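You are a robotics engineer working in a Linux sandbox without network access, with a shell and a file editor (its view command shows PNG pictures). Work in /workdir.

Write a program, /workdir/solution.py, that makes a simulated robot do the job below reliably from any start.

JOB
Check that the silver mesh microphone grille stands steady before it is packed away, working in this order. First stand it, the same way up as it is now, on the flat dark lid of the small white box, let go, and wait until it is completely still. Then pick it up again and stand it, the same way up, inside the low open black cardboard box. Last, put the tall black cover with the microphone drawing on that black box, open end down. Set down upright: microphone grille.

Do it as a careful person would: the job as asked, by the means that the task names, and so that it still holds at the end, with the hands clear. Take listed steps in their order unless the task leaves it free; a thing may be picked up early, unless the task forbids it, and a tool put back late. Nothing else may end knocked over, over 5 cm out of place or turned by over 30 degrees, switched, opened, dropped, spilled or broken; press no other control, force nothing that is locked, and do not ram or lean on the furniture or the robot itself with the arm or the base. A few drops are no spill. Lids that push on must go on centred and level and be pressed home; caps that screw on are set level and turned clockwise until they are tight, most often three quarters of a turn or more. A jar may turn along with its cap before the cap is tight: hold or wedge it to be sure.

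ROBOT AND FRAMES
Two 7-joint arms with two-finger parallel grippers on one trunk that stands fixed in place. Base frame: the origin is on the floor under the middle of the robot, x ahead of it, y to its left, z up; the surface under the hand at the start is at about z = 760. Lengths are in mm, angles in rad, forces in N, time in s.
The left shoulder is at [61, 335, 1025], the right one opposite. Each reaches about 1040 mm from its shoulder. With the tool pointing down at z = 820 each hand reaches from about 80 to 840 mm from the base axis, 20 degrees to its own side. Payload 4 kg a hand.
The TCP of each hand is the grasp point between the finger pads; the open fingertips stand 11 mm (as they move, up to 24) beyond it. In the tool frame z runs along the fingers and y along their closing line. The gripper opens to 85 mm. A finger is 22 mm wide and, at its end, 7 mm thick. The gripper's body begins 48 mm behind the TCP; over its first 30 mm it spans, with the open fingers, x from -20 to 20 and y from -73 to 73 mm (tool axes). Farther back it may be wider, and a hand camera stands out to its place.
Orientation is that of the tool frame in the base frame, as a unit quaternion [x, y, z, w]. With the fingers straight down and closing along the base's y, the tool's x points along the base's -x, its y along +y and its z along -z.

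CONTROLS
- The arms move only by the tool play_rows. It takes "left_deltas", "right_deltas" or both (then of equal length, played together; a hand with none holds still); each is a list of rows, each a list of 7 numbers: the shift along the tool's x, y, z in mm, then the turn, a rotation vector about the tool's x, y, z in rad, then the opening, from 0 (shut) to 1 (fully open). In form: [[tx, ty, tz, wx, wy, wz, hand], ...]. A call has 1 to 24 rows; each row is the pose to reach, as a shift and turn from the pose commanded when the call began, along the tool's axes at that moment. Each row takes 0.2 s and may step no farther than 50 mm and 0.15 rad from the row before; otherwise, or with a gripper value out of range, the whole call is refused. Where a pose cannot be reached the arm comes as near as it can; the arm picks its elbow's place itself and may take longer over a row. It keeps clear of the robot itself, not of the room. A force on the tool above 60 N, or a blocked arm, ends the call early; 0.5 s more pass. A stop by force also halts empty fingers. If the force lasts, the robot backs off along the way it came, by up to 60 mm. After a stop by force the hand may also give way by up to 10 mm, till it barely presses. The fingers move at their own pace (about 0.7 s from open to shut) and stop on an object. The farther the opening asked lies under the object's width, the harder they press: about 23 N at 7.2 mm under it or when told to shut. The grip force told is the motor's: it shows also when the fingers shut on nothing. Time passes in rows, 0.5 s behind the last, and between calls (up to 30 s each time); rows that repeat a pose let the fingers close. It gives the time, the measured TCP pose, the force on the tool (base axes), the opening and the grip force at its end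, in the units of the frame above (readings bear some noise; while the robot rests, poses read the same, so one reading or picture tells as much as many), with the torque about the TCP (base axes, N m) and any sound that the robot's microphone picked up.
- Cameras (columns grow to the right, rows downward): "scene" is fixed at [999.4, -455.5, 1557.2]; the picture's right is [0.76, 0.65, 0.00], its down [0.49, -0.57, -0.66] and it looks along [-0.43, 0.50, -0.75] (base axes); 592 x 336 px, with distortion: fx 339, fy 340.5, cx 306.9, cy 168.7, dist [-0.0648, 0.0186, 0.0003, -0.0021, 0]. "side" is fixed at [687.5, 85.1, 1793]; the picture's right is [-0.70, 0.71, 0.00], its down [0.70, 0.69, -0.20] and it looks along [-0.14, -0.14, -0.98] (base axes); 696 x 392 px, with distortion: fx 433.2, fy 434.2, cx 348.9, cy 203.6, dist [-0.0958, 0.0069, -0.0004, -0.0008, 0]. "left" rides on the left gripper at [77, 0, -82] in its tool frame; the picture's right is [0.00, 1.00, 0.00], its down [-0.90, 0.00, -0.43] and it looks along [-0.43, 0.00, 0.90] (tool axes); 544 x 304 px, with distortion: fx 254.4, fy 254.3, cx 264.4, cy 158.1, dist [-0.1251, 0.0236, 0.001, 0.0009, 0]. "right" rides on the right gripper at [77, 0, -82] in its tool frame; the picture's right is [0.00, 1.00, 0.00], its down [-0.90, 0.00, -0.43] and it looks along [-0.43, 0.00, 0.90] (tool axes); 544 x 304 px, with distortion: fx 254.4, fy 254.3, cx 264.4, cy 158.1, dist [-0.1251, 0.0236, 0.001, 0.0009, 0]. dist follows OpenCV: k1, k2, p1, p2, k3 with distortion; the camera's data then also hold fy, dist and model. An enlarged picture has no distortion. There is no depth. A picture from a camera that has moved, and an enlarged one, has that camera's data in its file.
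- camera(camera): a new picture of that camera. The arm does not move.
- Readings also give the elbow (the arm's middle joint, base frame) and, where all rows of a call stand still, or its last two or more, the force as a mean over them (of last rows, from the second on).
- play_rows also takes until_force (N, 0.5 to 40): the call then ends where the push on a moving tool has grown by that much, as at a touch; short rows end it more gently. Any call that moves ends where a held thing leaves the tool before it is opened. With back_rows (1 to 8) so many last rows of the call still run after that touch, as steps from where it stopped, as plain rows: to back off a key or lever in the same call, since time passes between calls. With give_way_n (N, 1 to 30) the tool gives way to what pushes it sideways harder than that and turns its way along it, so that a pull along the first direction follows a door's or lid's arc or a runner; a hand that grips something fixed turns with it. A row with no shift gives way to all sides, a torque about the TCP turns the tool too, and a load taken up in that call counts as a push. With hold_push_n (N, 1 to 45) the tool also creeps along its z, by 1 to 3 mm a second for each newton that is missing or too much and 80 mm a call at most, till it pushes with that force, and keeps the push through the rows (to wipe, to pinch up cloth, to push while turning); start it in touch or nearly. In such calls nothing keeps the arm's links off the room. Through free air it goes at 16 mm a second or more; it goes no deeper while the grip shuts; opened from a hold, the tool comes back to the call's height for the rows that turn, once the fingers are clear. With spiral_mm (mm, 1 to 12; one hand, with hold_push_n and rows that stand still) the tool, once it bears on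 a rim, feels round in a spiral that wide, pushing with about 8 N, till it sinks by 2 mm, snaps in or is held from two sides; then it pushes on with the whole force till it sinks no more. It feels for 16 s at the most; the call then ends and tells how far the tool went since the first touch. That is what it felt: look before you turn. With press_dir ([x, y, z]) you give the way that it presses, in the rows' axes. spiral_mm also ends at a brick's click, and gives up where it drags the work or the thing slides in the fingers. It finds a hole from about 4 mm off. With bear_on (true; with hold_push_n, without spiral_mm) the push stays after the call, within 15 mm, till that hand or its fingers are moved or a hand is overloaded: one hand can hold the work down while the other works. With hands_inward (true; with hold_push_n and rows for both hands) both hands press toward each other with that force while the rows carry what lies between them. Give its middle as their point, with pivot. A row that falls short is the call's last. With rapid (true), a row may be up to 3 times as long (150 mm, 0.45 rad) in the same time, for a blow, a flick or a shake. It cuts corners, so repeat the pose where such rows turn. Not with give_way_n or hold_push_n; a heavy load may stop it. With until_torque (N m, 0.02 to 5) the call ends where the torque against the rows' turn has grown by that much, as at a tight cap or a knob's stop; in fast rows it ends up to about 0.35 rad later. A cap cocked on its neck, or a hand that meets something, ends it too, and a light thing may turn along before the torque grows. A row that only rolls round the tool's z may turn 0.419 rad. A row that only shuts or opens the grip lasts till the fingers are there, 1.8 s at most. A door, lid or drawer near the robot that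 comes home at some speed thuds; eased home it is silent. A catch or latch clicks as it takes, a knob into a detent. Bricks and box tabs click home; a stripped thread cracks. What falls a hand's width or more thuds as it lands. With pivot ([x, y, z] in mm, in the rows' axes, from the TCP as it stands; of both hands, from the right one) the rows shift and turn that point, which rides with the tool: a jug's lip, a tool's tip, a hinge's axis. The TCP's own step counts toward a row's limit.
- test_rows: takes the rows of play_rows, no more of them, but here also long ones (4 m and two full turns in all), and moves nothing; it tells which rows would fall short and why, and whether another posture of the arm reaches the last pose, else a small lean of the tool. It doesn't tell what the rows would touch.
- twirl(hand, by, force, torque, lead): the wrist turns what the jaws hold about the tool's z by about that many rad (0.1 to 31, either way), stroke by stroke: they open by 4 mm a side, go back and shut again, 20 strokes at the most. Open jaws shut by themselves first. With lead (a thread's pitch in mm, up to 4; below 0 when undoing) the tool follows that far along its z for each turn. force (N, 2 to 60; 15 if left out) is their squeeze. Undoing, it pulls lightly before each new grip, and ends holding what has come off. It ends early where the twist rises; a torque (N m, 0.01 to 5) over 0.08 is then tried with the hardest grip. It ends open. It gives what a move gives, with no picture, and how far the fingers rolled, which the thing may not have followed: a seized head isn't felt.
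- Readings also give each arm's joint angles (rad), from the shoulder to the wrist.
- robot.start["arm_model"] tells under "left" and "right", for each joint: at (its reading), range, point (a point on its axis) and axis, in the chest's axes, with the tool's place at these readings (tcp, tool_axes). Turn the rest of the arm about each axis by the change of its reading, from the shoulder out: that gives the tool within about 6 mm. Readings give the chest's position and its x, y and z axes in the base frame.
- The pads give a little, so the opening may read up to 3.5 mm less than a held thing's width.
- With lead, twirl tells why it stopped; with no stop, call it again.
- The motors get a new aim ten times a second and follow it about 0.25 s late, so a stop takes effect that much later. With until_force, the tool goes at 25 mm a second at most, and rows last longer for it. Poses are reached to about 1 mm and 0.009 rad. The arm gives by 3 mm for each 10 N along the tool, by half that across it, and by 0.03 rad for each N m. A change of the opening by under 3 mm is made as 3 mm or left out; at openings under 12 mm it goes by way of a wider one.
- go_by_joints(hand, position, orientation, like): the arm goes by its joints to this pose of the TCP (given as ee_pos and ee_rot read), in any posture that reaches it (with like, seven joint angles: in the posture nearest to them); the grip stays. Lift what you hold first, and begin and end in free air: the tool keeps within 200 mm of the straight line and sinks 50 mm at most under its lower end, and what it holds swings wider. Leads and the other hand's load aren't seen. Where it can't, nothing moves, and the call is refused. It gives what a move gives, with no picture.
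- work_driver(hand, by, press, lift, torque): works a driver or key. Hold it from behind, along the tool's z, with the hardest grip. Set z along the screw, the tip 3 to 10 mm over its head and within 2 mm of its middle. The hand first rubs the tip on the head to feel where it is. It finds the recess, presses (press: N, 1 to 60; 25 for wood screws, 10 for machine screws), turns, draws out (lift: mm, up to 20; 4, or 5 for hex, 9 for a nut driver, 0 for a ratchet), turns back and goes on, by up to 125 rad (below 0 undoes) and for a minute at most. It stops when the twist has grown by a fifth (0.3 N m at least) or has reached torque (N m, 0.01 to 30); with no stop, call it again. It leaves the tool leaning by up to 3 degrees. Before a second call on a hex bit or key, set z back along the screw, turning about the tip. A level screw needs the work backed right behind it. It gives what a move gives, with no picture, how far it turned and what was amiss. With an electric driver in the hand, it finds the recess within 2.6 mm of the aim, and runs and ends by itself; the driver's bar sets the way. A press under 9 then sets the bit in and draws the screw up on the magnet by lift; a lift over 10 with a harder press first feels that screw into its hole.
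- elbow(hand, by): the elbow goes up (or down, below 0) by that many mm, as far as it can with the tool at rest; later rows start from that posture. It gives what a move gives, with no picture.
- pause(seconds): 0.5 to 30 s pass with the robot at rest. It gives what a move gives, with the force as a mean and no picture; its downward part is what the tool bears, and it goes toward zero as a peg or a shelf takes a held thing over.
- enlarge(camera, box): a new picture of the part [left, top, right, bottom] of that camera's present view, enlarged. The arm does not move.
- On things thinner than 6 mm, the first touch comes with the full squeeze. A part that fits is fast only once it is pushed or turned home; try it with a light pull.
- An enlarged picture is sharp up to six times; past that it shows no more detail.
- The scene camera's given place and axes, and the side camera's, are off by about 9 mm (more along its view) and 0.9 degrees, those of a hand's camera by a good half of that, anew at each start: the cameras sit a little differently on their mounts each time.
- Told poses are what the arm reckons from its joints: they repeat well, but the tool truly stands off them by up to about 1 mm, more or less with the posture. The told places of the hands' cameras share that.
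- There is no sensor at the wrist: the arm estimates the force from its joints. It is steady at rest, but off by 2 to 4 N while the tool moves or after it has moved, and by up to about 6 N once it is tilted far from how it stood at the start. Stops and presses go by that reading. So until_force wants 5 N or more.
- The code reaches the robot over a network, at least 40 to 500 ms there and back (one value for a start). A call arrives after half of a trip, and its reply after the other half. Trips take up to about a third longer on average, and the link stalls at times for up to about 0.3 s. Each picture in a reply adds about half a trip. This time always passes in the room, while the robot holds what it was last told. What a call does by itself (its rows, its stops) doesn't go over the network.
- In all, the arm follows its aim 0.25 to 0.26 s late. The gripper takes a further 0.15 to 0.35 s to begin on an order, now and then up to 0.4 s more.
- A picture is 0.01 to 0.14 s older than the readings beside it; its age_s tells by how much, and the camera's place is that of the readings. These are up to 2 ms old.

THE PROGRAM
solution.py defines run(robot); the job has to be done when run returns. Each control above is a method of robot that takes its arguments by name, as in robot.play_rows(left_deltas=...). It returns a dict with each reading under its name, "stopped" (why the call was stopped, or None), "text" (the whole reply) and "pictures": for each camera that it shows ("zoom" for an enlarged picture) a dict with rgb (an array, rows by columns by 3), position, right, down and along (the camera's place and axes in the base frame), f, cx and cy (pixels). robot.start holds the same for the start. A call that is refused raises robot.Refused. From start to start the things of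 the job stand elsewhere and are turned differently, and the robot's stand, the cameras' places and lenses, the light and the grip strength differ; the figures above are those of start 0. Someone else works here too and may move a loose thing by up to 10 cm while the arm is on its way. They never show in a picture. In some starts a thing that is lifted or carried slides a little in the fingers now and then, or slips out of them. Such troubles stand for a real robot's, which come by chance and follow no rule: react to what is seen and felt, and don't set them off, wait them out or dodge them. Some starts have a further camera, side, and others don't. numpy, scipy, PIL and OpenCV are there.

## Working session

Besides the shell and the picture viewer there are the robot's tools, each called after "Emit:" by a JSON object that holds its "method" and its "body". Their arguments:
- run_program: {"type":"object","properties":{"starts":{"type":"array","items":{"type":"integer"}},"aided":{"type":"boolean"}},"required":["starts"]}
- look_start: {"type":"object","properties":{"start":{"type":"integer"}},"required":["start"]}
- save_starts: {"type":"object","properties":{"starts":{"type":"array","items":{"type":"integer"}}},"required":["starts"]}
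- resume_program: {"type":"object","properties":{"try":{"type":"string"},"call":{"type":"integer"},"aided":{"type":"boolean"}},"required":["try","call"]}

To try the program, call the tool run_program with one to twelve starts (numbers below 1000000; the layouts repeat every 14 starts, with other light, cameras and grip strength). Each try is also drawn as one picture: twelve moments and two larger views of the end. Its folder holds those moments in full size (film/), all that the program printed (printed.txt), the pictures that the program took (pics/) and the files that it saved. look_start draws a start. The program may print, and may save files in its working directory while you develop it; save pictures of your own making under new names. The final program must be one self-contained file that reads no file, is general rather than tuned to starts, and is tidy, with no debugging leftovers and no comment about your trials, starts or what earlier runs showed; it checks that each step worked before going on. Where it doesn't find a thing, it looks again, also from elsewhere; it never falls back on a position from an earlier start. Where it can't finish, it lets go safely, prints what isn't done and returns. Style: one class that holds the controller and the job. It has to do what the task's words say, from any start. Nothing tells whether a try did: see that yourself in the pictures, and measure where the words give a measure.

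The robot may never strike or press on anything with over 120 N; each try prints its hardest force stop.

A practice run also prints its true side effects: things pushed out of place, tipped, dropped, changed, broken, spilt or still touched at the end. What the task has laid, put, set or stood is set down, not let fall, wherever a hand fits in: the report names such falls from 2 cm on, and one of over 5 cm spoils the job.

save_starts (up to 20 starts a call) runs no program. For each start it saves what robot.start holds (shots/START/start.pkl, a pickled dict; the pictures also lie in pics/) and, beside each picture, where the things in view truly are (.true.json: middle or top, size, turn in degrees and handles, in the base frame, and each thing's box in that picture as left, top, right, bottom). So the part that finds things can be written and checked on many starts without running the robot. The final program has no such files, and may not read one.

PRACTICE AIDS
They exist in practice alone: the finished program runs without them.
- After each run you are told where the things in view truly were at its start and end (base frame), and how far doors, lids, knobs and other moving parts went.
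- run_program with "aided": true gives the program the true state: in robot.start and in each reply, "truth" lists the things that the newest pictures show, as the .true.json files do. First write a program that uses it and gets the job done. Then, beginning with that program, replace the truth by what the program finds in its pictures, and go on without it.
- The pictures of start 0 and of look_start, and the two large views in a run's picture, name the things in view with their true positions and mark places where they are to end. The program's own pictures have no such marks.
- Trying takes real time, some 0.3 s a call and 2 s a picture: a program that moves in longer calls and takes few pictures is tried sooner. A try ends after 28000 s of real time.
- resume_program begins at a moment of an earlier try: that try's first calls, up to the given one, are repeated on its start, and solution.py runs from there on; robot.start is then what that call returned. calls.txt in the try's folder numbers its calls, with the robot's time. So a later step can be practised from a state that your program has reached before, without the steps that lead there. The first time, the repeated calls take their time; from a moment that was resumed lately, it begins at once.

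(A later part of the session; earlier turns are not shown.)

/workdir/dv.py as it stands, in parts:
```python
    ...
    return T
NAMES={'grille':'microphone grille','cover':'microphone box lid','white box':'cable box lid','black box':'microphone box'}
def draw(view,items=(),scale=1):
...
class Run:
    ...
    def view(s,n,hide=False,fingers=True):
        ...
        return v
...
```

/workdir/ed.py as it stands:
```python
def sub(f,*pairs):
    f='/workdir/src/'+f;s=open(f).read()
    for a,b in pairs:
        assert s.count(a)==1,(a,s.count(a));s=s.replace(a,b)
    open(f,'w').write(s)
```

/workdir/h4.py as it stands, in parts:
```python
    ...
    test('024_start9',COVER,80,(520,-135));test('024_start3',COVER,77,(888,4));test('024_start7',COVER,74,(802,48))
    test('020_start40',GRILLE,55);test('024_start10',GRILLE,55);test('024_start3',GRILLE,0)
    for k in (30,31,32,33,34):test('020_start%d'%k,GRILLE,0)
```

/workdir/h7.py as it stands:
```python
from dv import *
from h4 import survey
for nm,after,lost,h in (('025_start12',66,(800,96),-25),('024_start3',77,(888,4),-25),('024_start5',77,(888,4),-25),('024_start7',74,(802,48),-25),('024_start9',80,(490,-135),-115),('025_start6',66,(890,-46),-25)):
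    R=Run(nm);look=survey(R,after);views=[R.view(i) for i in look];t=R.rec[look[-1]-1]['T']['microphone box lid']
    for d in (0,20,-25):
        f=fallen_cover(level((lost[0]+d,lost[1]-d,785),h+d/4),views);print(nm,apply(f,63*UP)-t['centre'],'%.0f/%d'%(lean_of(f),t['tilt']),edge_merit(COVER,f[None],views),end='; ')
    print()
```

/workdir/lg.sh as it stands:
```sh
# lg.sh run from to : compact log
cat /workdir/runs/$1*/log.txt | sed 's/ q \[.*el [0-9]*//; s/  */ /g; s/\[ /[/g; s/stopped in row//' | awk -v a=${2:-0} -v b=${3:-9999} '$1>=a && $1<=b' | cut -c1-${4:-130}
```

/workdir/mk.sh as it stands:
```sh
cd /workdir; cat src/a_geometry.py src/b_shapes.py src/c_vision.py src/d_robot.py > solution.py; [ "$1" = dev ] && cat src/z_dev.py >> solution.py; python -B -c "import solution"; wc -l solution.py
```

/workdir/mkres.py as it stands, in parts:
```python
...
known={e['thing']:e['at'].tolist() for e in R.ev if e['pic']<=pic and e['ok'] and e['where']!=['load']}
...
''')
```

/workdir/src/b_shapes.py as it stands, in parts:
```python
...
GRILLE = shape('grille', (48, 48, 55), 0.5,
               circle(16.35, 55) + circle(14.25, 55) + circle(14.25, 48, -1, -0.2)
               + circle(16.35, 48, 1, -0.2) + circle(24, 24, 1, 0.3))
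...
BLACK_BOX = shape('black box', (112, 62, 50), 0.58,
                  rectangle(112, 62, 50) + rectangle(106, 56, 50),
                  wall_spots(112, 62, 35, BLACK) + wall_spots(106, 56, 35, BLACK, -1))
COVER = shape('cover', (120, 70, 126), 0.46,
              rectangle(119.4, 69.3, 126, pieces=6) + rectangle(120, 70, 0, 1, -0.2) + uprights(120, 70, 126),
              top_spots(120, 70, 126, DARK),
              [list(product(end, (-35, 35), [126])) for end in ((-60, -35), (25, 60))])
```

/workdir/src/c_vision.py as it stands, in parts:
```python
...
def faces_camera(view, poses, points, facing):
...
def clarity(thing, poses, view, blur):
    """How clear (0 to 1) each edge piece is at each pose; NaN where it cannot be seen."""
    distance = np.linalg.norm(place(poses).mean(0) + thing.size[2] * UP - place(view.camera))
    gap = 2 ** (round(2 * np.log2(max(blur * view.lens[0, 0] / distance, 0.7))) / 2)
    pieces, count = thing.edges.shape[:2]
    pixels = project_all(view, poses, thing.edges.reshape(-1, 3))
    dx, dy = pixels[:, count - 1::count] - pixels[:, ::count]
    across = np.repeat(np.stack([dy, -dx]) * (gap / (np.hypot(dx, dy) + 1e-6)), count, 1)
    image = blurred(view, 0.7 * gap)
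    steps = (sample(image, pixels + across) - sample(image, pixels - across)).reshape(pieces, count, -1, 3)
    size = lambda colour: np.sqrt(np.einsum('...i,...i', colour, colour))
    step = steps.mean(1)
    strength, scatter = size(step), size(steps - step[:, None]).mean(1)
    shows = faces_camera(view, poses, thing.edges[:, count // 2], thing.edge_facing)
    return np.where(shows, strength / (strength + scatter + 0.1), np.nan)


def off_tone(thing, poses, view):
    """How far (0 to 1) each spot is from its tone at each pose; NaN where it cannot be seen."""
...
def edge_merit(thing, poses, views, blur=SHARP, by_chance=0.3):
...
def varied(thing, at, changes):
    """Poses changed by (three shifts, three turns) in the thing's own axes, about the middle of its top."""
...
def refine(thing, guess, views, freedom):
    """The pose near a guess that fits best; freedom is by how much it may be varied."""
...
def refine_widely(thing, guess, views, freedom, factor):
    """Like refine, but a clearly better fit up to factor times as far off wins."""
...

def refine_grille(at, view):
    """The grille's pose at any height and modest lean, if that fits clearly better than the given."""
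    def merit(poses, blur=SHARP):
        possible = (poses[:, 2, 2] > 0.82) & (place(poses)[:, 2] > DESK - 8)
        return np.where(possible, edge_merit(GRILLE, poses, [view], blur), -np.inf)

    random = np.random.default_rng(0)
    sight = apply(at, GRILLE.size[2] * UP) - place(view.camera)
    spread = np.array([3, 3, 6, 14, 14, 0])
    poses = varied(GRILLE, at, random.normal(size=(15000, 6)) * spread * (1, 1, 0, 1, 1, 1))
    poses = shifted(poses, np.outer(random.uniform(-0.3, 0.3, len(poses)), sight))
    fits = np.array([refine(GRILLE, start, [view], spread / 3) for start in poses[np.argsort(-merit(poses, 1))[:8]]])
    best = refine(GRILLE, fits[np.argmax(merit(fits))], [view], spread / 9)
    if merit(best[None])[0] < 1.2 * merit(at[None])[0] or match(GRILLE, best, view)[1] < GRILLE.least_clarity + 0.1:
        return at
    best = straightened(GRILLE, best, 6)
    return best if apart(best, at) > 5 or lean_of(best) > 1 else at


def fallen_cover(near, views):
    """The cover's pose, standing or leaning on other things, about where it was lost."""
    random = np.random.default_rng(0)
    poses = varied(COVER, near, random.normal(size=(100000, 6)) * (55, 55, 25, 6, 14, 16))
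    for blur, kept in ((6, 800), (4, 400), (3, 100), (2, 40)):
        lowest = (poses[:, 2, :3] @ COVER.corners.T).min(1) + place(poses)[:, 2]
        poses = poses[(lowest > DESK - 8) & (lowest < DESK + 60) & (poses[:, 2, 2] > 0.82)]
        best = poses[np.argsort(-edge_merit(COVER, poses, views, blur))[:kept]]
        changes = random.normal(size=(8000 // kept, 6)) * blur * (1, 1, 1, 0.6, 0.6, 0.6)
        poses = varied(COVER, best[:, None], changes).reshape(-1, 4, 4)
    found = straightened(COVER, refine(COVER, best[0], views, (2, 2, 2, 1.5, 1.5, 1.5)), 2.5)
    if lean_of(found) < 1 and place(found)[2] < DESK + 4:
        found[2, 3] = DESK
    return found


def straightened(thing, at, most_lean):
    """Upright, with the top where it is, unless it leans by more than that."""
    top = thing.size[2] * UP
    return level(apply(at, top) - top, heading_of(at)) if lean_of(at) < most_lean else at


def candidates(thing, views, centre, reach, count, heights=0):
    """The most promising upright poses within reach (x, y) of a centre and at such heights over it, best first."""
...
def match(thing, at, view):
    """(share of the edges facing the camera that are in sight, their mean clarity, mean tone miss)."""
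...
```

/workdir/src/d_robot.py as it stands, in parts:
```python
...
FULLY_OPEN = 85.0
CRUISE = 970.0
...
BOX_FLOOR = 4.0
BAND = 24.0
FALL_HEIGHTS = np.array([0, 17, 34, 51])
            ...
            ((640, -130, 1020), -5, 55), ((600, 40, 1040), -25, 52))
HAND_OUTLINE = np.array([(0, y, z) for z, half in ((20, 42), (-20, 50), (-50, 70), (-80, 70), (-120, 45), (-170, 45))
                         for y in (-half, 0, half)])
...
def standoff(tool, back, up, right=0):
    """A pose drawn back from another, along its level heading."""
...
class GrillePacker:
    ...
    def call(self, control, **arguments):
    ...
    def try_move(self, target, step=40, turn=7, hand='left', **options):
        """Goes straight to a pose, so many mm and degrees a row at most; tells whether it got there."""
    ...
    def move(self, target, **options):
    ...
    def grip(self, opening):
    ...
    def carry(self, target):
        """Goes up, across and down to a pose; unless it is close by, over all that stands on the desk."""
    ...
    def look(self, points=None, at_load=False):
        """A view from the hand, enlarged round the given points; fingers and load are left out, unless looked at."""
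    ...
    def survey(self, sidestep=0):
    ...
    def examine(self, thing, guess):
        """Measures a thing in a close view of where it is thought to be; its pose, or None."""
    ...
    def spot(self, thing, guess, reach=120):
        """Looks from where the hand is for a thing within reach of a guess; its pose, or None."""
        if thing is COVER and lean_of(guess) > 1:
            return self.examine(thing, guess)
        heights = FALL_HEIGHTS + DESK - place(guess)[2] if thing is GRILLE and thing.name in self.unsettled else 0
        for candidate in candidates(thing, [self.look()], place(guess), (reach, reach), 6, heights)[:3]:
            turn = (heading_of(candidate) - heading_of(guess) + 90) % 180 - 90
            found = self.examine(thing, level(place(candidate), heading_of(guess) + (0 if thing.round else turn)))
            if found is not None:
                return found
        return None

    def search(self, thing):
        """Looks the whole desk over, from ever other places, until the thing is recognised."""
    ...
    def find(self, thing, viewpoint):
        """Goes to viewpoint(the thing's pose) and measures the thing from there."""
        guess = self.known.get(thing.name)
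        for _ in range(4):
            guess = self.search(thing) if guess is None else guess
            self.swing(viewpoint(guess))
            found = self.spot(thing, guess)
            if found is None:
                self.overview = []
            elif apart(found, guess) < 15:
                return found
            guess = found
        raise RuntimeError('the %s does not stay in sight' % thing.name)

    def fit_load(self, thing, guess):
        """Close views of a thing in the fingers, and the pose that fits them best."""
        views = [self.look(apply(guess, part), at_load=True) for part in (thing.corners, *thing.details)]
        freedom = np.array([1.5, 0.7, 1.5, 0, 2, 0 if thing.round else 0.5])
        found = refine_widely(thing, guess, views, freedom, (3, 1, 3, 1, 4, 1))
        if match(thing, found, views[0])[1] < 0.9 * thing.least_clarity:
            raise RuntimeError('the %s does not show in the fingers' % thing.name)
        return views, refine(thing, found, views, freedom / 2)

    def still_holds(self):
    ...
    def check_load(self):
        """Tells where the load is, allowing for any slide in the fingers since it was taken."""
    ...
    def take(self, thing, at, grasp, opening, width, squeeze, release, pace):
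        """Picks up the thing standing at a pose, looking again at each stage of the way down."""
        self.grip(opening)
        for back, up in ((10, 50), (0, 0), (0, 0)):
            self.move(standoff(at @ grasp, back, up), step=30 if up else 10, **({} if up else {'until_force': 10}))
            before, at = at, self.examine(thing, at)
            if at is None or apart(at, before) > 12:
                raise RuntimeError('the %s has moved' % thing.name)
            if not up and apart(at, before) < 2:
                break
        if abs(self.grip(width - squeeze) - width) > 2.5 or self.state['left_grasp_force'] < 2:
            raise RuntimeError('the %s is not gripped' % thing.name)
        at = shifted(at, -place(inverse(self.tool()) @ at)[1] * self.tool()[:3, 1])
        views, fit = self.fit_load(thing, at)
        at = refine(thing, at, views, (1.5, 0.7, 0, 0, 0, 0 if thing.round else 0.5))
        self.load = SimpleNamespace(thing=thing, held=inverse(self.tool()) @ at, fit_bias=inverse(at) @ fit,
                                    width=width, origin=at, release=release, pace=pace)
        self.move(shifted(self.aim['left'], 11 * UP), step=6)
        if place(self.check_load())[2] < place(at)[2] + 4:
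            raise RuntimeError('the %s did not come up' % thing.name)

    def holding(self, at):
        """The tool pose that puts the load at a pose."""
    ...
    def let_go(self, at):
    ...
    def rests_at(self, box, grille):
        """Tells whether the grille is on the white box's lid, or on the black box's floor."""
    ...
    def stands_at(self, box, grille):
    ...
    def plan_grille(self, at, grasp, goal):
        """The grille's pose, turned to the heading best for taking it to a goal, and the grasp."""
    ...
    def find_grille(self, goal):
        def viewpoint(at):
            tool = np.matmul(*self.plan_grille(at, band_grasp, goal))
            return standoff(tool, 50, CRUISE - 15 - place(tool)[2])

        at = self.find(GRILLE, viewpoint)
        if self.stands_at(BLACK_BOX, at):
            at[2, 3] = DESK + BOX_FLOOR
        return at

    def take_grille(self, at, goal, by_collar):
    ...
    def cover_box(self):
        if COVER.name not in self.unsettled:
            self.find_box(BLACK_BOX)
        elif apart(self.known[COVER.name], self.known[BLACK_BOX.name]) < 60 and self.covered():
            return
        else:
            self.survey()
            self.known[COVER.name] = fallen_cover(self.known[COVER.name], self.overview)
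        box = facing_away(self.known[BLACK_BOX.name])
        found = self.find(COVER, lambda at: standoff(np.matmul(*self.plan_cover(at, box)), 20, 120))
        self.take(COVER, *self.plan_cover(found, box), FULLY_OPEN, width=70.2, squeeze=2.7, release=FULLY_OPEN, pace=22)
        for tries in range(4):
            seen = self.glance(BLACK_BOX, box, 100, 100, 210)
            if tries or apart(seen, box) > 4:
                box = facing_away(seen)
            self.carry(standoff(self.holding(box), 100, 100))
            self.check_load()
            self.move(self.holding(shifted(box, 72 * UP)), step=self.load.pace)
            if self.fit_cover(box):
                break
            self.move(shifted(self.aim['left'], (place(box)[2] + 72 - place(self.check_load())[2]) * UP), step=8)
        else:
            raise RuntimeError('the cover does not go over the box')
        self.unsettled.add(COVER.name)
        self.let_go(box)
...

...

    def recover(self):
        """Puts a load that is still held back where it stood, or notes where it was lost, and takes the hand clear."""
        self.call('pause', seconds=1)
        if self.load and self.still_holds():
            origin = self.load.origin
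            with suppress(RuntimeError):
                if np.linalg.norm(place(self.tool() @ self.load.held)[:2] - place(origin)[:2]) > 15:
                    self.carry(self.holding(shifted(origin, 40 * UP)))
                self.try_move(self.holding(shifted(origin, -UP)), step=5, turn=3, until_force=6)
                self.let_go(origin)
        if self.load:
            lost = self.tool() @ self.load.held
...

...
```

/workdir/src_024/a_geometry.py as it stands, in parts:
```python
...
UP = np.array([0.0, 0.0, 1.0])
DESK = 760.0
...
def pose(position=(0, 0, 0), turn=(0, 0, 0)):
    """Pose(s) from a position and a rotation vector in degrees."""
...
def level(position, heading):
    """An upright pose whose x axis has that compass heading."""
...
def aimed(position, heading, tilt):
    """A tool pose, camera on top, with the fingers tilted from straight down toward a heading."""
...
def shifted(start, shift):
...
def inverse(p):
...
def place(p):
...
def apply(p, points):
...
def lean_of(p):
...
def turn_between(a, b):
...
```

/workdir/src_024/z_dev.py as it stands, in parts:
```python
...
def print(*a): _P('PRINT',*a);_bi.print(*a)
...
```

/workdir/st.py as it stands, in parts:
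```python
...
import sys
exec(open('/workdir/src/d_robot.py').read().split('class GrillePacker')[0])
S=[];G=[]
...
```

View /workdir/v/a.png

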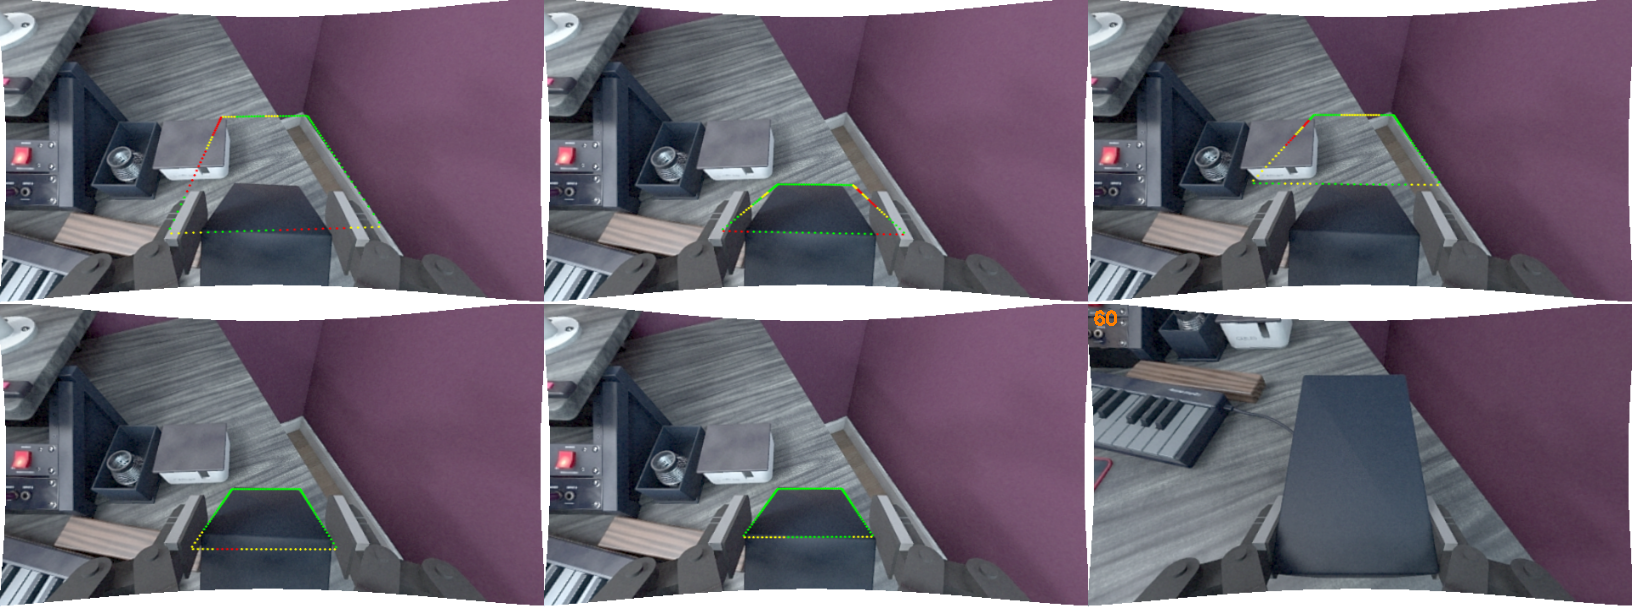

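```bash
cd /workdir && cat > st4.py <<'E'
from dv import *
import os
rows=[]
for d in sorted(glob.glob('runs/020*')+glob.glob('runs/026*')+glob.glob('runs/025*')):
    if not os.path.exists(d+'/rec.pkl'):continue
    R=Run(d.split('/')[-1]);o=[]
    for e in R.ev:
        if e['where']==['load'] and e['thing']=='cover':
            v=R.view(e['pic']-2);m=match(COVER,e['at'],v);f=refine(COVER,e['at'],[v],(.7,.4,.7,0,1,.3));m=match(COVER,f,v);o.append('%.2f/%.2f'%m[1:])
    print(d[5:],' '.join(o))
E
python st4.py
```

```text
020_start30 0.72/0.05 0.70/0.40 0.61/0.22 0.62/0.12 0.65/0.14 0.65/0.23
020_start31 0.66/0.00 0.69/0.00 0.71/0.20 0.64/0.02 0.65/0.00 0.68/0.00 0.69/0.00
020_start32 0.72/0.02 0.69/0.37 0.65/0.15 0.66/0.04 0.67/0.05 0.68/0.08
020_start33 0.72/0.00 0.67/0.28 0.61/0.15 0.62/0.05 0.67/0.06 0.66/0.11
020_start34 0.76/0.00 0.66/0.37 0.63/0.16 0.62/0.06 0.64/0.08 0.68/0.10
020_start35 0.66/0.00 0.66/0.15 0.65/0.06 0.62/0.00 0.65/0.00 0.66/0.01
020_start36 0.64/0.00 0.72/0.42 0.63/0.19 0.63/0.06 0.68/0.09 0.69/0.15
020_start37 0.71/0.00 0.70/0.25 0.62/0.07 0.60/0.04 0.68/0.04 0.65/0.07
020_start38 0.70/0.00 0.67/0.35 0.62/0.22 0.60/0.03 0.68/0.02 0.68/0.11
020_start39 0.74/0.00 0.70/0.35 0.64/0.19 0.63/0.07 0.67/0.08 0.65/0.12
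020_start40 
020_start41 0.72/0.00 0.69/0.38 0.65/0.13 0.66/0.02 0.69/0.02 0.68/0.07
025_start10 0.69/0.00 0.68/0.42 0.62/0.19 0.62/0.01 0.65/0.04 0.68/0.13
025_start11 0.70/0.00 0.72/0.37 0.62/0.17 0.62/0.04 0.66/0.00 0.64/0.25 0.62/0.10 0.62/0.01 0.67/0.01 0.64/0.30 0.61/0.09 0.64/0.00 0.69/0.00 0.69/0.00 0.67/0.31 0.60/0.08 0.65/0.00 0.70/0.00 0.68/0.00
025_start12 0.69/0.08 0.68/0.27
025_start3 0.57/0.00 0.68/0.28 0.63/0.07 0.61/0.00 0.62/0.00 0.60/0.00
025_start40 0.72/0.07 0.67/0.26 0.63/0.10 0.60/0.00 0.65/0.00 0.66/0.01
025_start5 0.71/0.00 0.65/0.16 0.60/0.08 0.60/0.07 0.68/0.27 0.63/0.12 0.64/0.03 0.70/0.02 0.68/0.06
025_start6 0.25/0.85 0.00/0.00 0.30/0.00 0.47/0.00 0.17/1.00 0.24/0.00 0.00/0.00 0.00/0.00 0.28/0.00 0.27/0.44 0.00/0.00 0.37/0.00 0.16/1.00 0.27/0.00 0.23/0.00 0.49/0.00 0.00/0.00 0.18/0.00 0.00/0.00 0.32/0.11
025_start7 0.67/0.00 0.68/0.28 0.66/0.23 0.68/0.28 0.61/0.15 0.62/0.05 0.68/0.08 0.68/0.08 0.72/0.27 0.66/0.13 0.63/0.05 0.73/0.06 0.71/0.11
026_start42 
026_start43 0.71/0.03 0.71/0.55 0.65/0.22 0.66/0.02 0.66/0.08 0.67/0.16
026_start44 0.75/0.04 0.66/0.41 0.63/0.24 0.62/0.07 0.67/0.08 0.66/0.13
026_start45 0.68/0.00 0.65/0.25 0.61/0.14 0.61/0.04 0.64/0.04 0.66/0.08
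026_start46 0.69/0.04 0.55/0.89
026_start47 0.67/0.00 0.67/0.22 0.60/0.11 0.62/0.05 0.67/0.03 0.65/0.06
026_start48 0.76/0.00 0.70/0.39 0.65/0.18 0.62/0.03 0.70/0.08 0.70/0.14
026_start49 0.67/0.00 0.69/0.26 0.60/0.10 0.63/0.03 0.67/0.01 0.65/0.06
026_start50 0.64/0.00 0.72/0.49 0.63/0.23 0.67/0.07 0.69/0.09 0.67/0.15
026_start51 0.65/0.04 0.60/0.19 0.66/0.00 0.63/0.00 0.60/0.00 0.61/0.00
026_start52 0.71/0.00 0.71/0.45 0.60/0.24 0.64/0.13 0.65/0.14 0.64/0.19
026_start53 0.68/0.00 0.67/0.43 0.57/0.17 0.59/0.06 0.64/0.08 0.62/0.14
```

```bash
cd /workdir && cp -r src src_026 && cat > e1.py <<'E'
from ed import sub
sub('c_vision.py',
("""        possible = (poses[:, 2, 2] > 0.82) & (place(poses)[:, 2] > DESK - 8)
        return np.where(possible, edge_merit(GRILLE, poses, [view], blur), -np.inf)

    random = np.random.default_rng(0)
    sight = apply(at, GRILLE.size[2] * UP) - place(view.camera)
""","""        top_in_sight = poses[:, :3, 2] @ sight < -0.35 * np.linalg.norm(sight)
        return np.where(top_in_sight & may_rest(GRILLE, poses), edge_merit(GRILLE, poses, [view], blur), -np.inf)

    random = np.random.default_rng(0)
    sight = apply(at, GRILLE.size[2] * UP) - place(view.camera)
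"""),
("""def refine_grille(at, view):""",'''def may_rest(thing, poses):
    """Tells which poses are about upright, and on the desk or on one of the boxes."""
    lowest = place(poses)[:, 2] + (0 if thing.round else (poses[:, 2, :3] @ thing.corners.T).min(1))
    return (lowest > DESK - 8) & (lowest < DESK + 65) & (poses[:, 2, 2] > 0.77)


def refine_grille(at, view):'''),
('''def fallen_cover(near, views):
    """The cover's pose, standing or leaning on other things, about where it was lost."""
    random = np.random.default_rng(0)
    poses = varied(COVER, near, random.normal(size=(100000, 6)) * (55, 55, 25, 6, 14, 16))
    for blur, kept in ((6, 800), (4, 400), (3, 100), (2, 40)):
        lowest = (poses[:, 2, :3] @ COVER.corners.T).min(1) + place(poses)[:, 2]
        poses = poses[(lowest > DESK - 8) & (lowest < DESK + 60) & (poses[:, 2, 2] > 0.82)]
        best = poses[np.argsort(-edge_merit(COVER, poses, views, blur))[:kept]]
        changes = random.normal(size=(8000 // kept, 6)) * blur * (1, 1, 1, 0.6, 0.6, 0.6)
        poses = varied(COVER, best[:, None], changes).reshape(-1, 4, 4)
    found = straightened(COVER, refine(COVER, best[0], views, (2, 2, 2, 1.5, 1.5, 1.5)), 2.5)
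    if lean_of(found) < 1 and place(found)[2] < DESK + 4:
''','''def fallen(thing, near, views):
    """A thing's pose, standing or leaning on others, about where it was lost."""
    random = np.random.default_rng(0)
    spread, nudge, by_chance = (((25, 25, 25, 16, 16, 0), np.array([0.5, 0.5, 0.5, 1, 1, 0]), 0.45) if thing.round else
                                ((55, 55, 25, 6, 14, 16), np.array([1, 1, 1, 0.6, 0.6, 0.6]), 0.3))
    poses = varied(thing, near, random.normal(size=(100000, 6)) * spread)
    for scale, kept in ((6, 800), (4, 400), (3, 100), (2, 40)):
        poses = poses[may_rest(thing, poses)]
        best = poses[np.argsort(-edge_merit(thing, poses, views, scale * nudge[0], by_chance))[:kept]]
        poses = varied(thing, best[:, None], random.normal(size=(8000 // kept, 6)) * scale * nudge).reshape(-1, 4, 4)
    found = straightened(thing, refine(thing, best[0], views, 2 * nudge), 4 * nudge[3])
    if lean_of(found) < 1 and place(found)[2] < DESK + 3:
'''),
("def straightened(thing, at, most_lean):","def straightened(thing, at, most_lean=90):"),
)
sub('d_robot.py',
("""        if thing is COVER and lean_of(guess) > 1:
            return self.examine(thing, guess)
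        heights = FALL_HEIGHTS + DESK - place(guess)[2] if thing is GRILLE and thing.name in self.unsettled else 0
        for candidate in candidates(thing, [self.look()], place(guess), (reach, reach), 6, heights)[:3]:
""","""        if lean_of(guess) > 1:
            return self.examine(thing, guess)
        for candidate in candidates(thing, [self.look()], place(guess), (reach, reach), 6)[:3]:
"""),
("""        guess = self.known.get(thing.name)
        for _ in range(4):
            guess = self.search(thing) if guess is None else guess
""","""        guess = self.known[thing.name]
        if thing.name in self.unsettled:
            self.survey()
            guess = fallen(thing, guess, self.overview)
        for _ in range(4):
            guess = self.search(thing) if guess is None else guess
"""),
("""        freedom = np.array([1.5, 0.7, 1.5, 0, 2, 0 if thing.round else 0.5])
        found = refine_widely(thing, guess, views, freedom, (3, 1, 3, 1, 4, 1))
        if match(thing, found, views[0])[1] < 0.9 * thing.least_clarity:
""","""        freedom = np.array([1.5, 0.7, 1.5, 0, 2, 0 if thing.round else 0.5])
        found = refine_widely(thing, guess, views, freedom, (3, 1, 3, 1, 4, 1))
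        _, clear, miss = match(thing, found, views[0])
        if clear < 0.9 * thing.least_clarity or miss > 0.7:
"""),
("""                                    width=width, origin=at, release=release, pace=pace)""",
 """                                    width=width, origin=at, grasp=self.aim['left'], release=release, pace=pace)"""),
("""            tool = np.matmul(*self.plan_grille(at, band_grasp, goal))
            return standoff(tool, 50, CRUISE - 15 - place(tool)[2])

        at = self.find(GRILLE, viewpoint)
        if self.stands_at(BLACK_BOX, at):
            at[2, 3] = DESK + BOX_FLOOR
        return at
""",'''            tool = np.matmul(*self.plan_grille(straightened(GRILLE, at), band_grasp, goal))
            return standoff(tool, 50, CRUISE - 15 - place(tool)[2])

        at = self.find(GRILLE, viewpoint)
        if self.rests_at(BLACK_BOX, at) and lean_of(at) > 1:
            self.tip_upright(at, goal)
            at = self.find(GRILLE, viewpoint)
        if self.stands_at(BLACK_BOX, at):
            at[2, 3] = DESK + BOX_FLOOR
        return at

    def tip_upright(self, at, goal):
        """Rights a grille that leans on a wall of the black box, with the shut fingertips in its collar."""
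        top = straightened(GRILLE, at)
        dipped = standoff(np.matmul(*self.plan_grille(top, collar_grasp, goal)), -2, 4)
        push = (apply(at, BAND * UP) - place(top)) * (1.3, 1.3, 0) + (DESK + BOX_FLOOR - place(top)[2]) * UP
        self.grip(0)
        self.carry(shifted(dipped, 25 * UP))
        for target in (dipped, shifted(dipped, push)):
            self.try_move(target, step=3, until_force=6)
        self.move(shifted(self.aim['left'], 25 * UP), step=8)
        self.grip(FULLY_OPEN)
        self.unsettled.add(GRILLE.name)
'''),
("""            return
        else:
            self.survey()
            self.known[COVER.name] = fallen_cover(self.known[COVER.name], self.overview)
""","""            return
"""),
('''    def recover(self):
        """Puts a load that is still held back where it stood, or notes where it was lost, and takes the hand clear."""
        self.call('pause', seconds=1)
        if self.load and self.still_holds():
            origin = self.load.origin
            with suppress(RuntimeError):
                if np.linalg.norm(place(self.tool() @ self.load.held)[:2] - place(origin)[:2]) > 15:
                    self.carry(self.holding(shifted(origin, 40 * UP)))
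                self.try_move(self.holding(shifted(origin, -UP)), step=5, turn=3, until_force=6)
                self.let_go(origin)
''','''    def put_back(self):
        """Stands the load where it stood; one that has swung in the fingers is rolled upright over its far edge."""
        load = self.load
        try:
            self.check_load()
        except RuntimeError:
            if load.thing is COVER:
                load.held = inverse(HANGING_BY_CORNER)
                self.check_load()
        swing = turn_between(load.origin, load.grasp @ load.held)[1]
        edge = pose((load.thing.size[0] / 2, 0, 0))
        way = [self.holding(load.origin @ edge @ pose(turn=(0, lean, 0)) @ inverse(edge)) for lean in (*np.arange(swing, 0, -8), 0)]
        way = [shifted(load.grasp, place(tool) - place(load.grasp)) for tool in way]
        if np.linalg.norm((place(self.tool()) - place(way[0]))[:2]) > 15:
            self.carry(shifted(way[0], 60 * UP))
        for tool in way:
            self.try_move(shifted(tool, -2 * UP), step=5, turn=3, until_force=6)
        self.let_go(load.origin)

    def recover(self):
        """Puts back a load that is still held, or notes where it was lost, and takes the hand clear."""
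        self.call('pause', seconds=1)
        if self.load and self.still_holds():
            with suppress(RuntimeError):
                self.put_back()
'''),
("HAND_OUTLINE =","HANGING_BY_CORNER = aimed((-61, 0, 130), 0, 107)\nHAND_OUTLINE ="),
)
E
python e1.py; sed -i 's/fallen_cover(/fallen(COVER,/' h7.py; python h7.py; cat > h9.py <<'E'
from dv import *
from h4 import survey
for nm,after,lost in (('026_start42',55,(877,-3)),('020_start40',45,(878,15)),('024_start10',53,(884,-30))):
    R=Run(nm);look=survey(R,after);t=R.rec[look[-1]-1]['T']['microphone grille'];views=[R.view(i) for i in look]
    for d in (0,20,-25,45):
        t0=time.time();f=fallen(GRILLE,level((lost[0]+d,lost[1]-d,785),0),views);print(nm,apply(f,27.5*UP)-t['centre'],'%.0f/%d'%(lean_of(f),t['tilt']),edge_merit(GRILLE,f[None],views,.5,.45),'%.0fs'%(time.time()-t0))
E
python h9.py
```

```text
025_start12 [-0.4  -1.82 -1.  ] 11/10 [24.47]; 025_start12 [-0.45 -1.82 -0.99] 11/10 [24.44]; 025_start12 [-0.44 -1.81 -0.95] 11/10 [24.44]; 
024_start3 [ 0.54 -0.77 -1.37] 24/23 [30.74]; 024_start3 [ 0.48 -0.78 -1.35] 24/23 [30.71]; 024_start3 [ 0.53 -0.8  -1.38] 24/23 [30.73]; 
024_start5 [-0.29 -0.33 -1.01] 25/25 [32.98]; 024_start5 [-0.29 -0.33 -1.04] 25/25 [33.]; 024_start5 [-0.29 -0.31 -1.01] 25/25 [32.97]; 
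024_start7 [ 0.07  0.37 -1.93] 11/10 [28.79]; 024_start7 [ 0.07  0.35 -1.9 ] 11/10 [28.82]; 024_start7 [ 0.15  0.41 -1.99] 11/10 [28.79]; 
024_start9 [-0.82  0.12  0.  ] 0/0 [32.68]; 024_start9 [-0.82  0.11  0.  ] 0/0 [32.75]; 024_start9 [-0.82  0.12  0.  ] 0/0 [32.74]; 
025_start6 [-18.83  34.45 -14.3 ] 16/81 [13.33]; 025_start6 [-31.58  69.18 -13.67] 13/81 [12.83]; 025_start6 [-64.51  29.66 -21.84] 7/81 [7.08]; 
026_start42 [-35.75  32.13 -13.41] 40/32 [21.74] 5s
026_start42 [-1.9   1.53  1.3 ] 33/32 [21.25] 5s
026_start42 [-1.91  1.62  1.27] 32/32 [21.21] 5s
026_start42 [ 42.61 -87.8   34.26] 40/32 [17.53] 5s
020_start40 [ 1.87  2.04 -2.08] 12/17 [20.65] 6s
020_start40 [ 1.89  2.01 -2.05] 12/17 [20.46] 6s
020_start40 [ 1.17  2.13 -1.76] 12/17 [20.56] 5s
020_start40 [  68.01 -106.68    1.56] 37/17 [19.74] 6s
024_start10 [-1.24 -0.74 -6.58] 39/117 [28.54] 6s
024_start10 [-4.76 -1.67 -3.51] 38/117 [28.53] 6s
024_start10 [-3.46 -1.63 -4.71] 37/117 [29.21] 5s
024_start10 [-1.34 -0.72 -6.5 ] 39/117 [28.73] 6s
```

```bash
cd /workdir && cat > e1.py <<'E'
from ed import sub
sub('c_vision.py',
("""        top_in_sight = poses[:, :3, 2] @ sight < -0.35 * np.linalg.norm(sight)
        return np.where(top_in_sight & may_rest(GRILLE, poses), edge_merit(GRILLE, poses, [view], blur), -np.inf)
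""","""        return np.where(may_rest(GRILLE, poses), edge_merit(GRILLE, poses, [view], blur), -np.inf)
"""),
("""    shows = faces_camera(view, poses, thing.edges[:, count // 2], thing.edge_facing)
""","""    shows = faces_camera(view, poses, thing.edges[:, count // 2], thing.edge_facing)
    if thing.round:  # circles seen nearly edge-on would match any straight line
        sight = place(view.camera) - place(poses) - thing.size[2] * poses[:, :3, 2]
        shows &= np.sum(sight * poses[:, :3, 2], 1) > 0.35 * np.linalg.norm(sight, axis=1)
"""))
E
python e1.py; python h9.py; cat b6.py | head -30
```

```text
026_start42 [-1.73  1.55  1.04] 33/32 [21.54] 6s
026_start42 [-1.85  1.57  1.24] 33/32 [21.24] 6s
026_start42 [-1.71  1.56  1.03] 33/32 [21.47] 5s
026_start42 [-2.6   4.49 -7.57] 37/32 [14.05] 6s
020_start40 [ 1.87  2.04 -2.08] 12/17 [20.65] 6s
020_start40 [ 2.6   1.89 -2.72] 13/17 [20.45] 5s
020_start40 [ 1.17  2.13 -1.76] 12/17 [20.56] 6s
020_start40 [ 1.88  1.97 -2.03] 13/17 [20.59] 5s
024_start10 [-1.05 -2.92 -6.9 ] 16/117 [24.73] 5s
024_start10 [-0.88 -3.   -7.07] 16/117 [24.73] 5s
024_start10 [-0.76 -3.4  -7.6 ] 16/117 [24.45] 5s
024_start10 [-1.28 -3.91 -7.15] 17/117 [24.03] 6s
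from b4 import *
for name in RUNS:
    R=Run(name);out=[];vs=overview(R,1)
    for th in TH.values():
        tp,_=tpose(R.rec[5],th)
        if th is WHITE_BOX:tp[2,3]=760
        c=candidates(th,vs,DESK_MIDDLE,DESK_REACH,8)
        m=edge_merit(th,c,vs,SHARP,.5 if th.round else .3)+tone_merit(th,c,vs)
        ok=np.array([apart(q,tp)<12 for q in c]);far=np.array([apart(q,tp)>40 for q in c])
        out.append('%s r%d %3.0f/%3.0f'%(th.name[:5],ok.argmax() if ok.any() else 9,m[ok].max() if ok.any() else -99,m[far].max() if far.any() else -99))
    print(name,*out,sep=' | ',flush=True)
```

```bash
cd /workdir && (timeout 500 python b6.py > o1.txt 2>&1 &) ; python mkres.py 026_start42 116 stand_in_box "s.unsettled.add('grille');s.known['grille']=level((877,-3,785),0)"
```

```text
1090 solution.py
```

Emit:
{"method": "resume_program", "body": {"try": "026_start42", "call": 116, "aided": true}}

```text
start 42: the program ran to its end; ended at 267 s after 46 calls; force stops 0; side effects: none; picture: runs/033_start42/film.png
truly, at the start (base frame, mm): microphone grille middle [462.0, 9.0, 787.0], turned -81.0 degrees; cable box lid middle [868.0, -88.0, 807.0], turned -112.0 degrees; microphone box top [893.0, 5.0, 764.0], turned -115.0 degrees; microphone box lid middle [480.0, -93.0, 823.0], turned -113.0 degrees; microphone box middle [893.0, 5.0, 785.0], turned -115.0 degrees; music keyboard cord middle [621.0, -87.0, 768.0]; earphone case lid middle [430.0, 450.0, 779.0], turned to -0.0 degrees (shut 0.0, open 120.0); earphone case middle [430.0, 450.0, 766.0], turned -90.0 degrees; top c piano key middle [662.0, 46.0, 783.0], turned to -0.0 degrees (shut 0.0, open 4.0); high b piano key middle [671.0, 63.0, 783.0], turned to -0.0 degrees (shut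 0.0, open 4.0); high a piano key middle [681.0, 83.0, 783.0], turned to -0.0 degrees (shut 0.0, open 4.0); high g piano key middle [693.0, 100.0, 783.0], turned to -0.0 degrees (shut 0.0, open 4.0); mouse pad middle [653.0, 334.0, 761.0], turned -118.0 degrees; high f piano key middle [709.0, 114.0, 783.0], turned to -0.0 degrees (shut 0.0, open 4.0); high a sharp piano key middle [697.0, 58.0, 787.0], turned to -0.0 degrees (shut 0.0, open 4.0); high e piano key middle [720.0, 129.0, 783.0], turned to -0.0 degrees (shut 0.0, open 4.0)
truly, at the end (base frame, mm): microphone grille middle [879.0, 13.0, 791.0], turned -23.0 degrees; cable box lid middle [868.0, -88.0, 807.0], turned -112.0 degrees; microphone box top [893.0, 5.0, 764.0], turned -115.0 degrees; microphone box lid middle [480.0, -93.0, 823.0], turned -113.0 degrees; microphone box middle [893.0, 5.0, 785.0], turned -115.0 degrees; remote mute button middle [947.0, 70.0, 921.0], slid to -0.0 (shut 0.0, open 1.0); remote control middle [949.0, 74.0, 915.0], turned -116.0 degrees; wooden palm rest middle [773.0, 31.0, 770.0], turned -124.0 degrees; rack power switch middle [919.0, 121.0, 837.0], turned to 11.0 degrees (shut -11.0, open 11.0); high f sharp piano key middle [722.0, 91.0, 787.0], turned to -0.0 degrees (shut 0.0, open 4.0); high g sharp piano key middle [710.0, 75.0, 787.0], turned to -0.0 degrees (shut 0.0, open 4.0); high d sharp piano key middle [746.0, 124.0, 787.0], turned to -0.0 degrees (shut 0.0, open 4.0); high a sharp piano key middle [697.0, 58.0, 787.0], turned to -0.0 degrees (shut 0.0, open 4.0); high c sharp piano key middle [758.0, 141.0, 787.0], turned to -0.0 degrees (shut 0.0, open 4.0); jack adapter middle [891.0, 151.0, 807.0], turned -115.0 degrees; high f piano key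 middle [709.0, 114.0, 783.0], turned to -0.0 degrees (shut 0.0, open 4.0)
truly, parts that move: earphone case lid turns from 0 (shut) to 120 (open) degrees: -0 at the start, -0 to -0 on the way, -0 at the end; top c piano key turns from 0 (shut) to 4 (open) degrees: -0 at the start, -0 to -0 on the way, -0 at the end; high b piano key turns from 0 (shut) to 4 (open) degrees: -0 at the start, -0 to -0 on the way, -0 at the end; high a piano key turns from 0 (shut) to 4 (open) degrees: -0 at the start, -0 to -0 on the way, -0 at the end; high g piano key turns from 0 (shut) to 4 (open) degrees: -0 at the start, -0 to -0 on the way, -0 at the end; high f piano key turns from 0 (shut) to 4 (open) degrees: -0 at the start, -0 to -0 on the way, -0 at the end; high a sharp piano key turns from 0 (shut) to 4 (open) degrees: -0 at the start, -0 to -0 on the way, -0 at the end; high e piano key turns from 0 (shut) to 4 (open) degrees: -0 at the start, -0 to -0 on the way, -0 at the end
```

```bash
cd /workdir && sh lg.sh 033_start42 130 240 150; cat o1.txt
```

```text
130 223.9 go_b [640.5 -130.3 1020.2] az -5 t 55 F [-1.5, -0.3, -0.8] w 85.2 0.2 
132 227.5 go_b [599.5 40. 1040.6] az -25 t 52 F [-0.1, -1.0, 0.3] w 85.2 0.0 
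134 236.5 go_b [657.5 116.6 990. ] az -25 t 55 F [-2.2, -1.5, 0.2] w 85.2 0.0 
135 239.1 play [827.6 38.5 955.8] az -25 t 55 F [-1.1, -0.8, -0.2] w 85.2 0.1 
136 239.1 see grille pic 8 [877.5 14. 766.9] err [-1.5 1. 3.4 0. 0. 0. ] m 1.00 0.79 0.00
137 242.4 play [827.6 38.4 955.7] az -25 t 55 F [-1.1, -0.7, -0.3] w 48.0 0.1 
138 243.7 play [857.4 23.4 884.3] az -25 t 55 F [-1.4, -1.2, 0.2] w 48.0 0.0 
139 243.7 see grille pic 9 [878.6 13.2 764. ] err [-0.4 0.2 0.5 0. 0. 0. ] m 1.00 0.77 0.00
140 247.4 play [867. 18. 833.1] az -25 t 55 F [-1.0, -1.4, 2.1] w 48.0 0.1 
141 247.4 see grille pic 10 [878.7 12.7 764. ] err [-0.3 -0.3 0.5 0. 0. 0. ] m 1.00 0.78 0.00
142 249.7 play [867. 17.9 833.6] az -25 t 55 F [-0.7, -1.1, 1.3] w 30.5 20.6 
144 251.4 play [867.4 18.4 844.6] az -25 t 55 F [-2.5, -1.1, -0.8] w 30.5 20.1 
145 251.4 load grille pic 12 [878.9 12.6 775. ] err [-0.1 0.6 -0.5 0. 0. 0. ] shift [0. 0. 0.] [0. 0. 0.]
146 252.9 play [867.3 18.3 845. ] az -25 t 55 F [-0.5, -1.1, -0.9] w 30.5 20.5 
147 252.9 load grille pic 13 [878.8 12.5 775.4] err [-0.2 0.5 -0.1 0. 0. 0. ] shift [0. -0. 0.] [0. 0. 0.]
148 254.3 play [867.3 18.3 845. ] az -25 t 55 F [-0.6, -1.2, -0.8] w 30.5 20.0 
149 254.3 load grille pic 14 [878.8 12.5 775.4] err [-0.2 0.5 -0.1 0. 0. 0. ] shift [0. -0. 0.] [0. 0. 0.]
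150 257.2 play [868.4 19. 833.5] az -25 t 55 F [-0.3, 0.1, 2.2] w 30.5 20.9 STOP  8 (left hand): the force on the tool changed by as much as was asked
151 257.2 load grille pic 15 [879.9 13.2 763.9] err [-0.1 0.2 -0.6 0. 0. 0. ] shift [0. -0. 0.] [0. 0. 0.]
152 259.0 play [867.9 19.1 833.4] az -25 t 55 F [-1.3, -1.2, 0.8] w 38.9 0.1 
153 260.5 play [868.2 19. 858.5] az -25 t 55 F [-1.0, -0.8, -0.7] w 38.9 0.0 
154 261.9 play [868.1 19. 858.4] az -25 t 55 F [-1.1, -0.7, -0.8] w 85.2 0.1 
155 263.4 play [868.1 18.9 940.6] az -25 t 55 F [0.1, -0.9, 0.0] w 85.2 0.1 
156 264.7 play [798.9 43.5 939.9] az -21 t 55 F [-0.3, -0.8, 0.0] w 85.2 0.1 
158 264.7 see black box pic 17 [892.8 6.9 760. ] err [-0.2 1.9 0. 0.3 0. 0. ] m 1.00 0.68 0.00
161 264.7 see grille pic 20 [878.5 14.1 763.9] err [-0.5 1.1 0.4 0. 0. 0. ] m 1.00 0.78 0.00
016_start15 | grill r0  33/  3 | white r0  27/  5 | black r0  40/ 20 | cover r0  30/ 14
016_start18 | grill r0  34/  4 | white r0  19/  2 | black r0  31/ 22 | cover r0  46/ 17
017_start14 | grill r0  19/  3 | white r0  25/ -5 | black r0  38/ 17 | cover r0  39/ 13
017_start16 | grill r0  11/  3 | white r0  26/ -2 | black r0  42/ 24 | cover r0  46/ 12
017_start17 | grill r0   6/  3 | white r0  26/ -4 | black r0  36/ 23 | cover r0  35/ 14
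017_start19 | grill r0  17/  4 | white r0  26/ -2 | black r0  38/ 25 | cover r0  34/ 13
017_start20 | grill r0   9/  3 | white r0  23/ -1 | black r0  35/ 22 | cover r0  37/ 18
017_start21 | grill r0  21/  3 | white r0  24/ -2 | black r0  38/ 23 | cover r0  47/ 13
017_start22 | grill r0  31/  4 | white r0  31/-99 | black r0  35/ 20 | cover r0  47/ 13
017_start23 | grill r0  38/  3 | white r0  25/ -9 | black r0  39/ 24 | cover r0  44/ 13
017_start24 | grill r0  37/  5 | white r0  24/ -0 | black r0  40/ 21 | cover r0  46/ 14
017_start25 | grill r0  22/  4 | white r0  26/ -1 | black r0  40/ 18 | cover r0  55/ 14
017_start26 | grill r0  27/  4 | white r0  32/-99 | black r0  39/ 22 | cover r0  42/ 12
```

```bash
cd /workdir && cat > tst3.sh <<'E'
# tst3.sh u [dx] : from 026_start42 call 111, let the grille go at u mm right of the box's middle line, then recover
python mkres.py 026_start42 111 stand_in_box "s.opening=27.4;box=level((893,5,760),-25);g=np.array([865,-87,0.]);goal=apply(box,(-15,0,0))*(1,1,0);u0=-apply(inverse(box),g)[1];s.try_move(shifted(s.aim['left'],(goal-g)*(1-$1/u0)),step=10);s.grip(40);s.recover();s.unsettled.add('grille');s.known['grille']=level((877,-3,785),0)"
E
sh tst3.sh 24
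```

```text
1090 solution.py
```

Emit:
{"method": "resume_program", "body": {"try": "026_start42", "call": 111, "aided": true}}

```text
start 42: the program ran to its end; ended at 317 s after 77 calls; force stops 0; side effects: none; picture: runs/034_start42/film.png
truly, at the start (base frame, mm): microphone grille middle [462.0, 9.0, 787.0], turned -81.0 degrees; cable box lid middle [868.0, -88.0, 807.0], turned -112.0 degrees; microphone box top [893.0, 5.0, 764.0], turned -115.0 degrees; microphone box lid middle [480.0, -93.0, 823.0], turned -113.0 degrees; microphone box middle [893.0, 5.0, 785.0], turned -115.0 degrees; music keyboard cord middle [621.0, -87.0, 768.0]; earphone case lid middle [430.0, 450.0, 779.0], turned to -0.0 degrees (shut 0.0, open 120.0); earphone case middle [430.0, 450.0, 766.0], turned -90.0 degrees; top c piano key middle [662.0, 46.0, 783.0], turned to -0.0 degrees (shut 0.0, open 4.0); high b piano key middle [671.0, 63.0, 783.0], turned to -0.0 degrees (shut 0.0, open 4.0); high a piano key middle [681.0, 83.0, 783.0], turned to -0.0 degrees (shut 0.0, open 4.0); high g piano key middle [693.0, 100.0, 783.0], turned to -0.0 degrees (shut 0.0, open 4.0); mouse pad middle [653.0, 334.0, 761.0], turned -118.0 degrees; high f piano key middle [709.0, 114.0, 783.0], turned to -0.0 degrees (shut 0.0, open 4.0); high a sharp piano key middle [697.0, 58.0, 787.0], turned to -0.0 degrees (shut 0.0, open 4.0); high e piano key middle [720.0, 129.0, 783.0], turned to -0.0 degrees (shut 0.0, open 4.0)
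truly, at the end (base frame, mm): microphone grille middle [880.0, 13.0, 791.0], turned -25.0 degrees; cable box lid middle [868.0, -88.0, 807.0], turned -112.0 degrees; microphone box top [892.0, 1.0, 764.0], turned -115.0 degrees; microphone box lid middle [480.0, -93.0, 823.0], turned -113.0 degrees; microphone box middle [892.0, 1.0, 785.0], turned -115.0 degrees; remote mute button middle [947.0, 70.0, 921.0], slid to -0.0 (shut 0.0, open 1.0); remote control middle [949.0, 74.0, 915.0], turned -116.0 degrees; wooden palm rest middle [773.0, 31.0, 770.0], turned -124.0 degrees; rack power switch middle [919.0, 121.0, 837.0], turned to 11.0 degrees (shut -11.0, open 11.0); high f sharp piano key middle [722.0, 91.0, 787.0], turned to -0.0 degrees (shut 0.0, open 4.0); high g sharp piano key middle [710.0, 75.0, 787.0], turned to -0.0 degrees (shut 0.0, open 4.0); high d sharp piano key middle [746.0, 124.0, 787.0], turned to -0.0 degrees (shut 0.0, open 4.0); high a sharp piano key middle [697.0, 58.0, 787.0], turned to -0.0 degrees (shut 0.0, open 4.0); high c sharp piano key middle [758.0, 141.0, 787.0], turned to -0.0 degrees (shut 0.0, open 4.0); jack adapter middle [891.0, 151.0, 807.0], turned -115.0 degrees; high f piano key middle [709.0, 114.0, 783.0], turned to -0.0 degrees (shut 0.0, open 4.0)
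truly, parts that move: earphone case lid turns from 0 (shut) to 120 (open) degrees: -0 at the start, -0 to -0 on the way, -0 at the end; top c piano key turns from 0 (shut) to 4 (open) degrees: -0 at the start, -0 to -0 on the way, -0 at the end; high b piano key turns from 0 (shut) to 4 (open) degrees: -0 at the start, -0 to -0 on the way, -0 at the end; high a piano key turns from 0 (shut) to 4 (open) degrees: -0 at the start, -0 to -0 on the way, -0 at the end; high g piano key turns from 0 (shut) to 4 (open) degrees: -0 at the start, -0 to -0 on the way, -0 at the end; high f piano key turns from 0 (shut) to 4 (open) degrees: -0 at the start, -0 to -0 on the way, -0 at the end; high a sharp piano key turns from 0 (shut) to 4 (open) degrees: -0 at the start, -0 to -0 on the way, -0 at the end; high e piano key turns from 0 (shut) to 4 (open) degrees: -0 at the start, -0 to -0 on the way, -0 at the end
```

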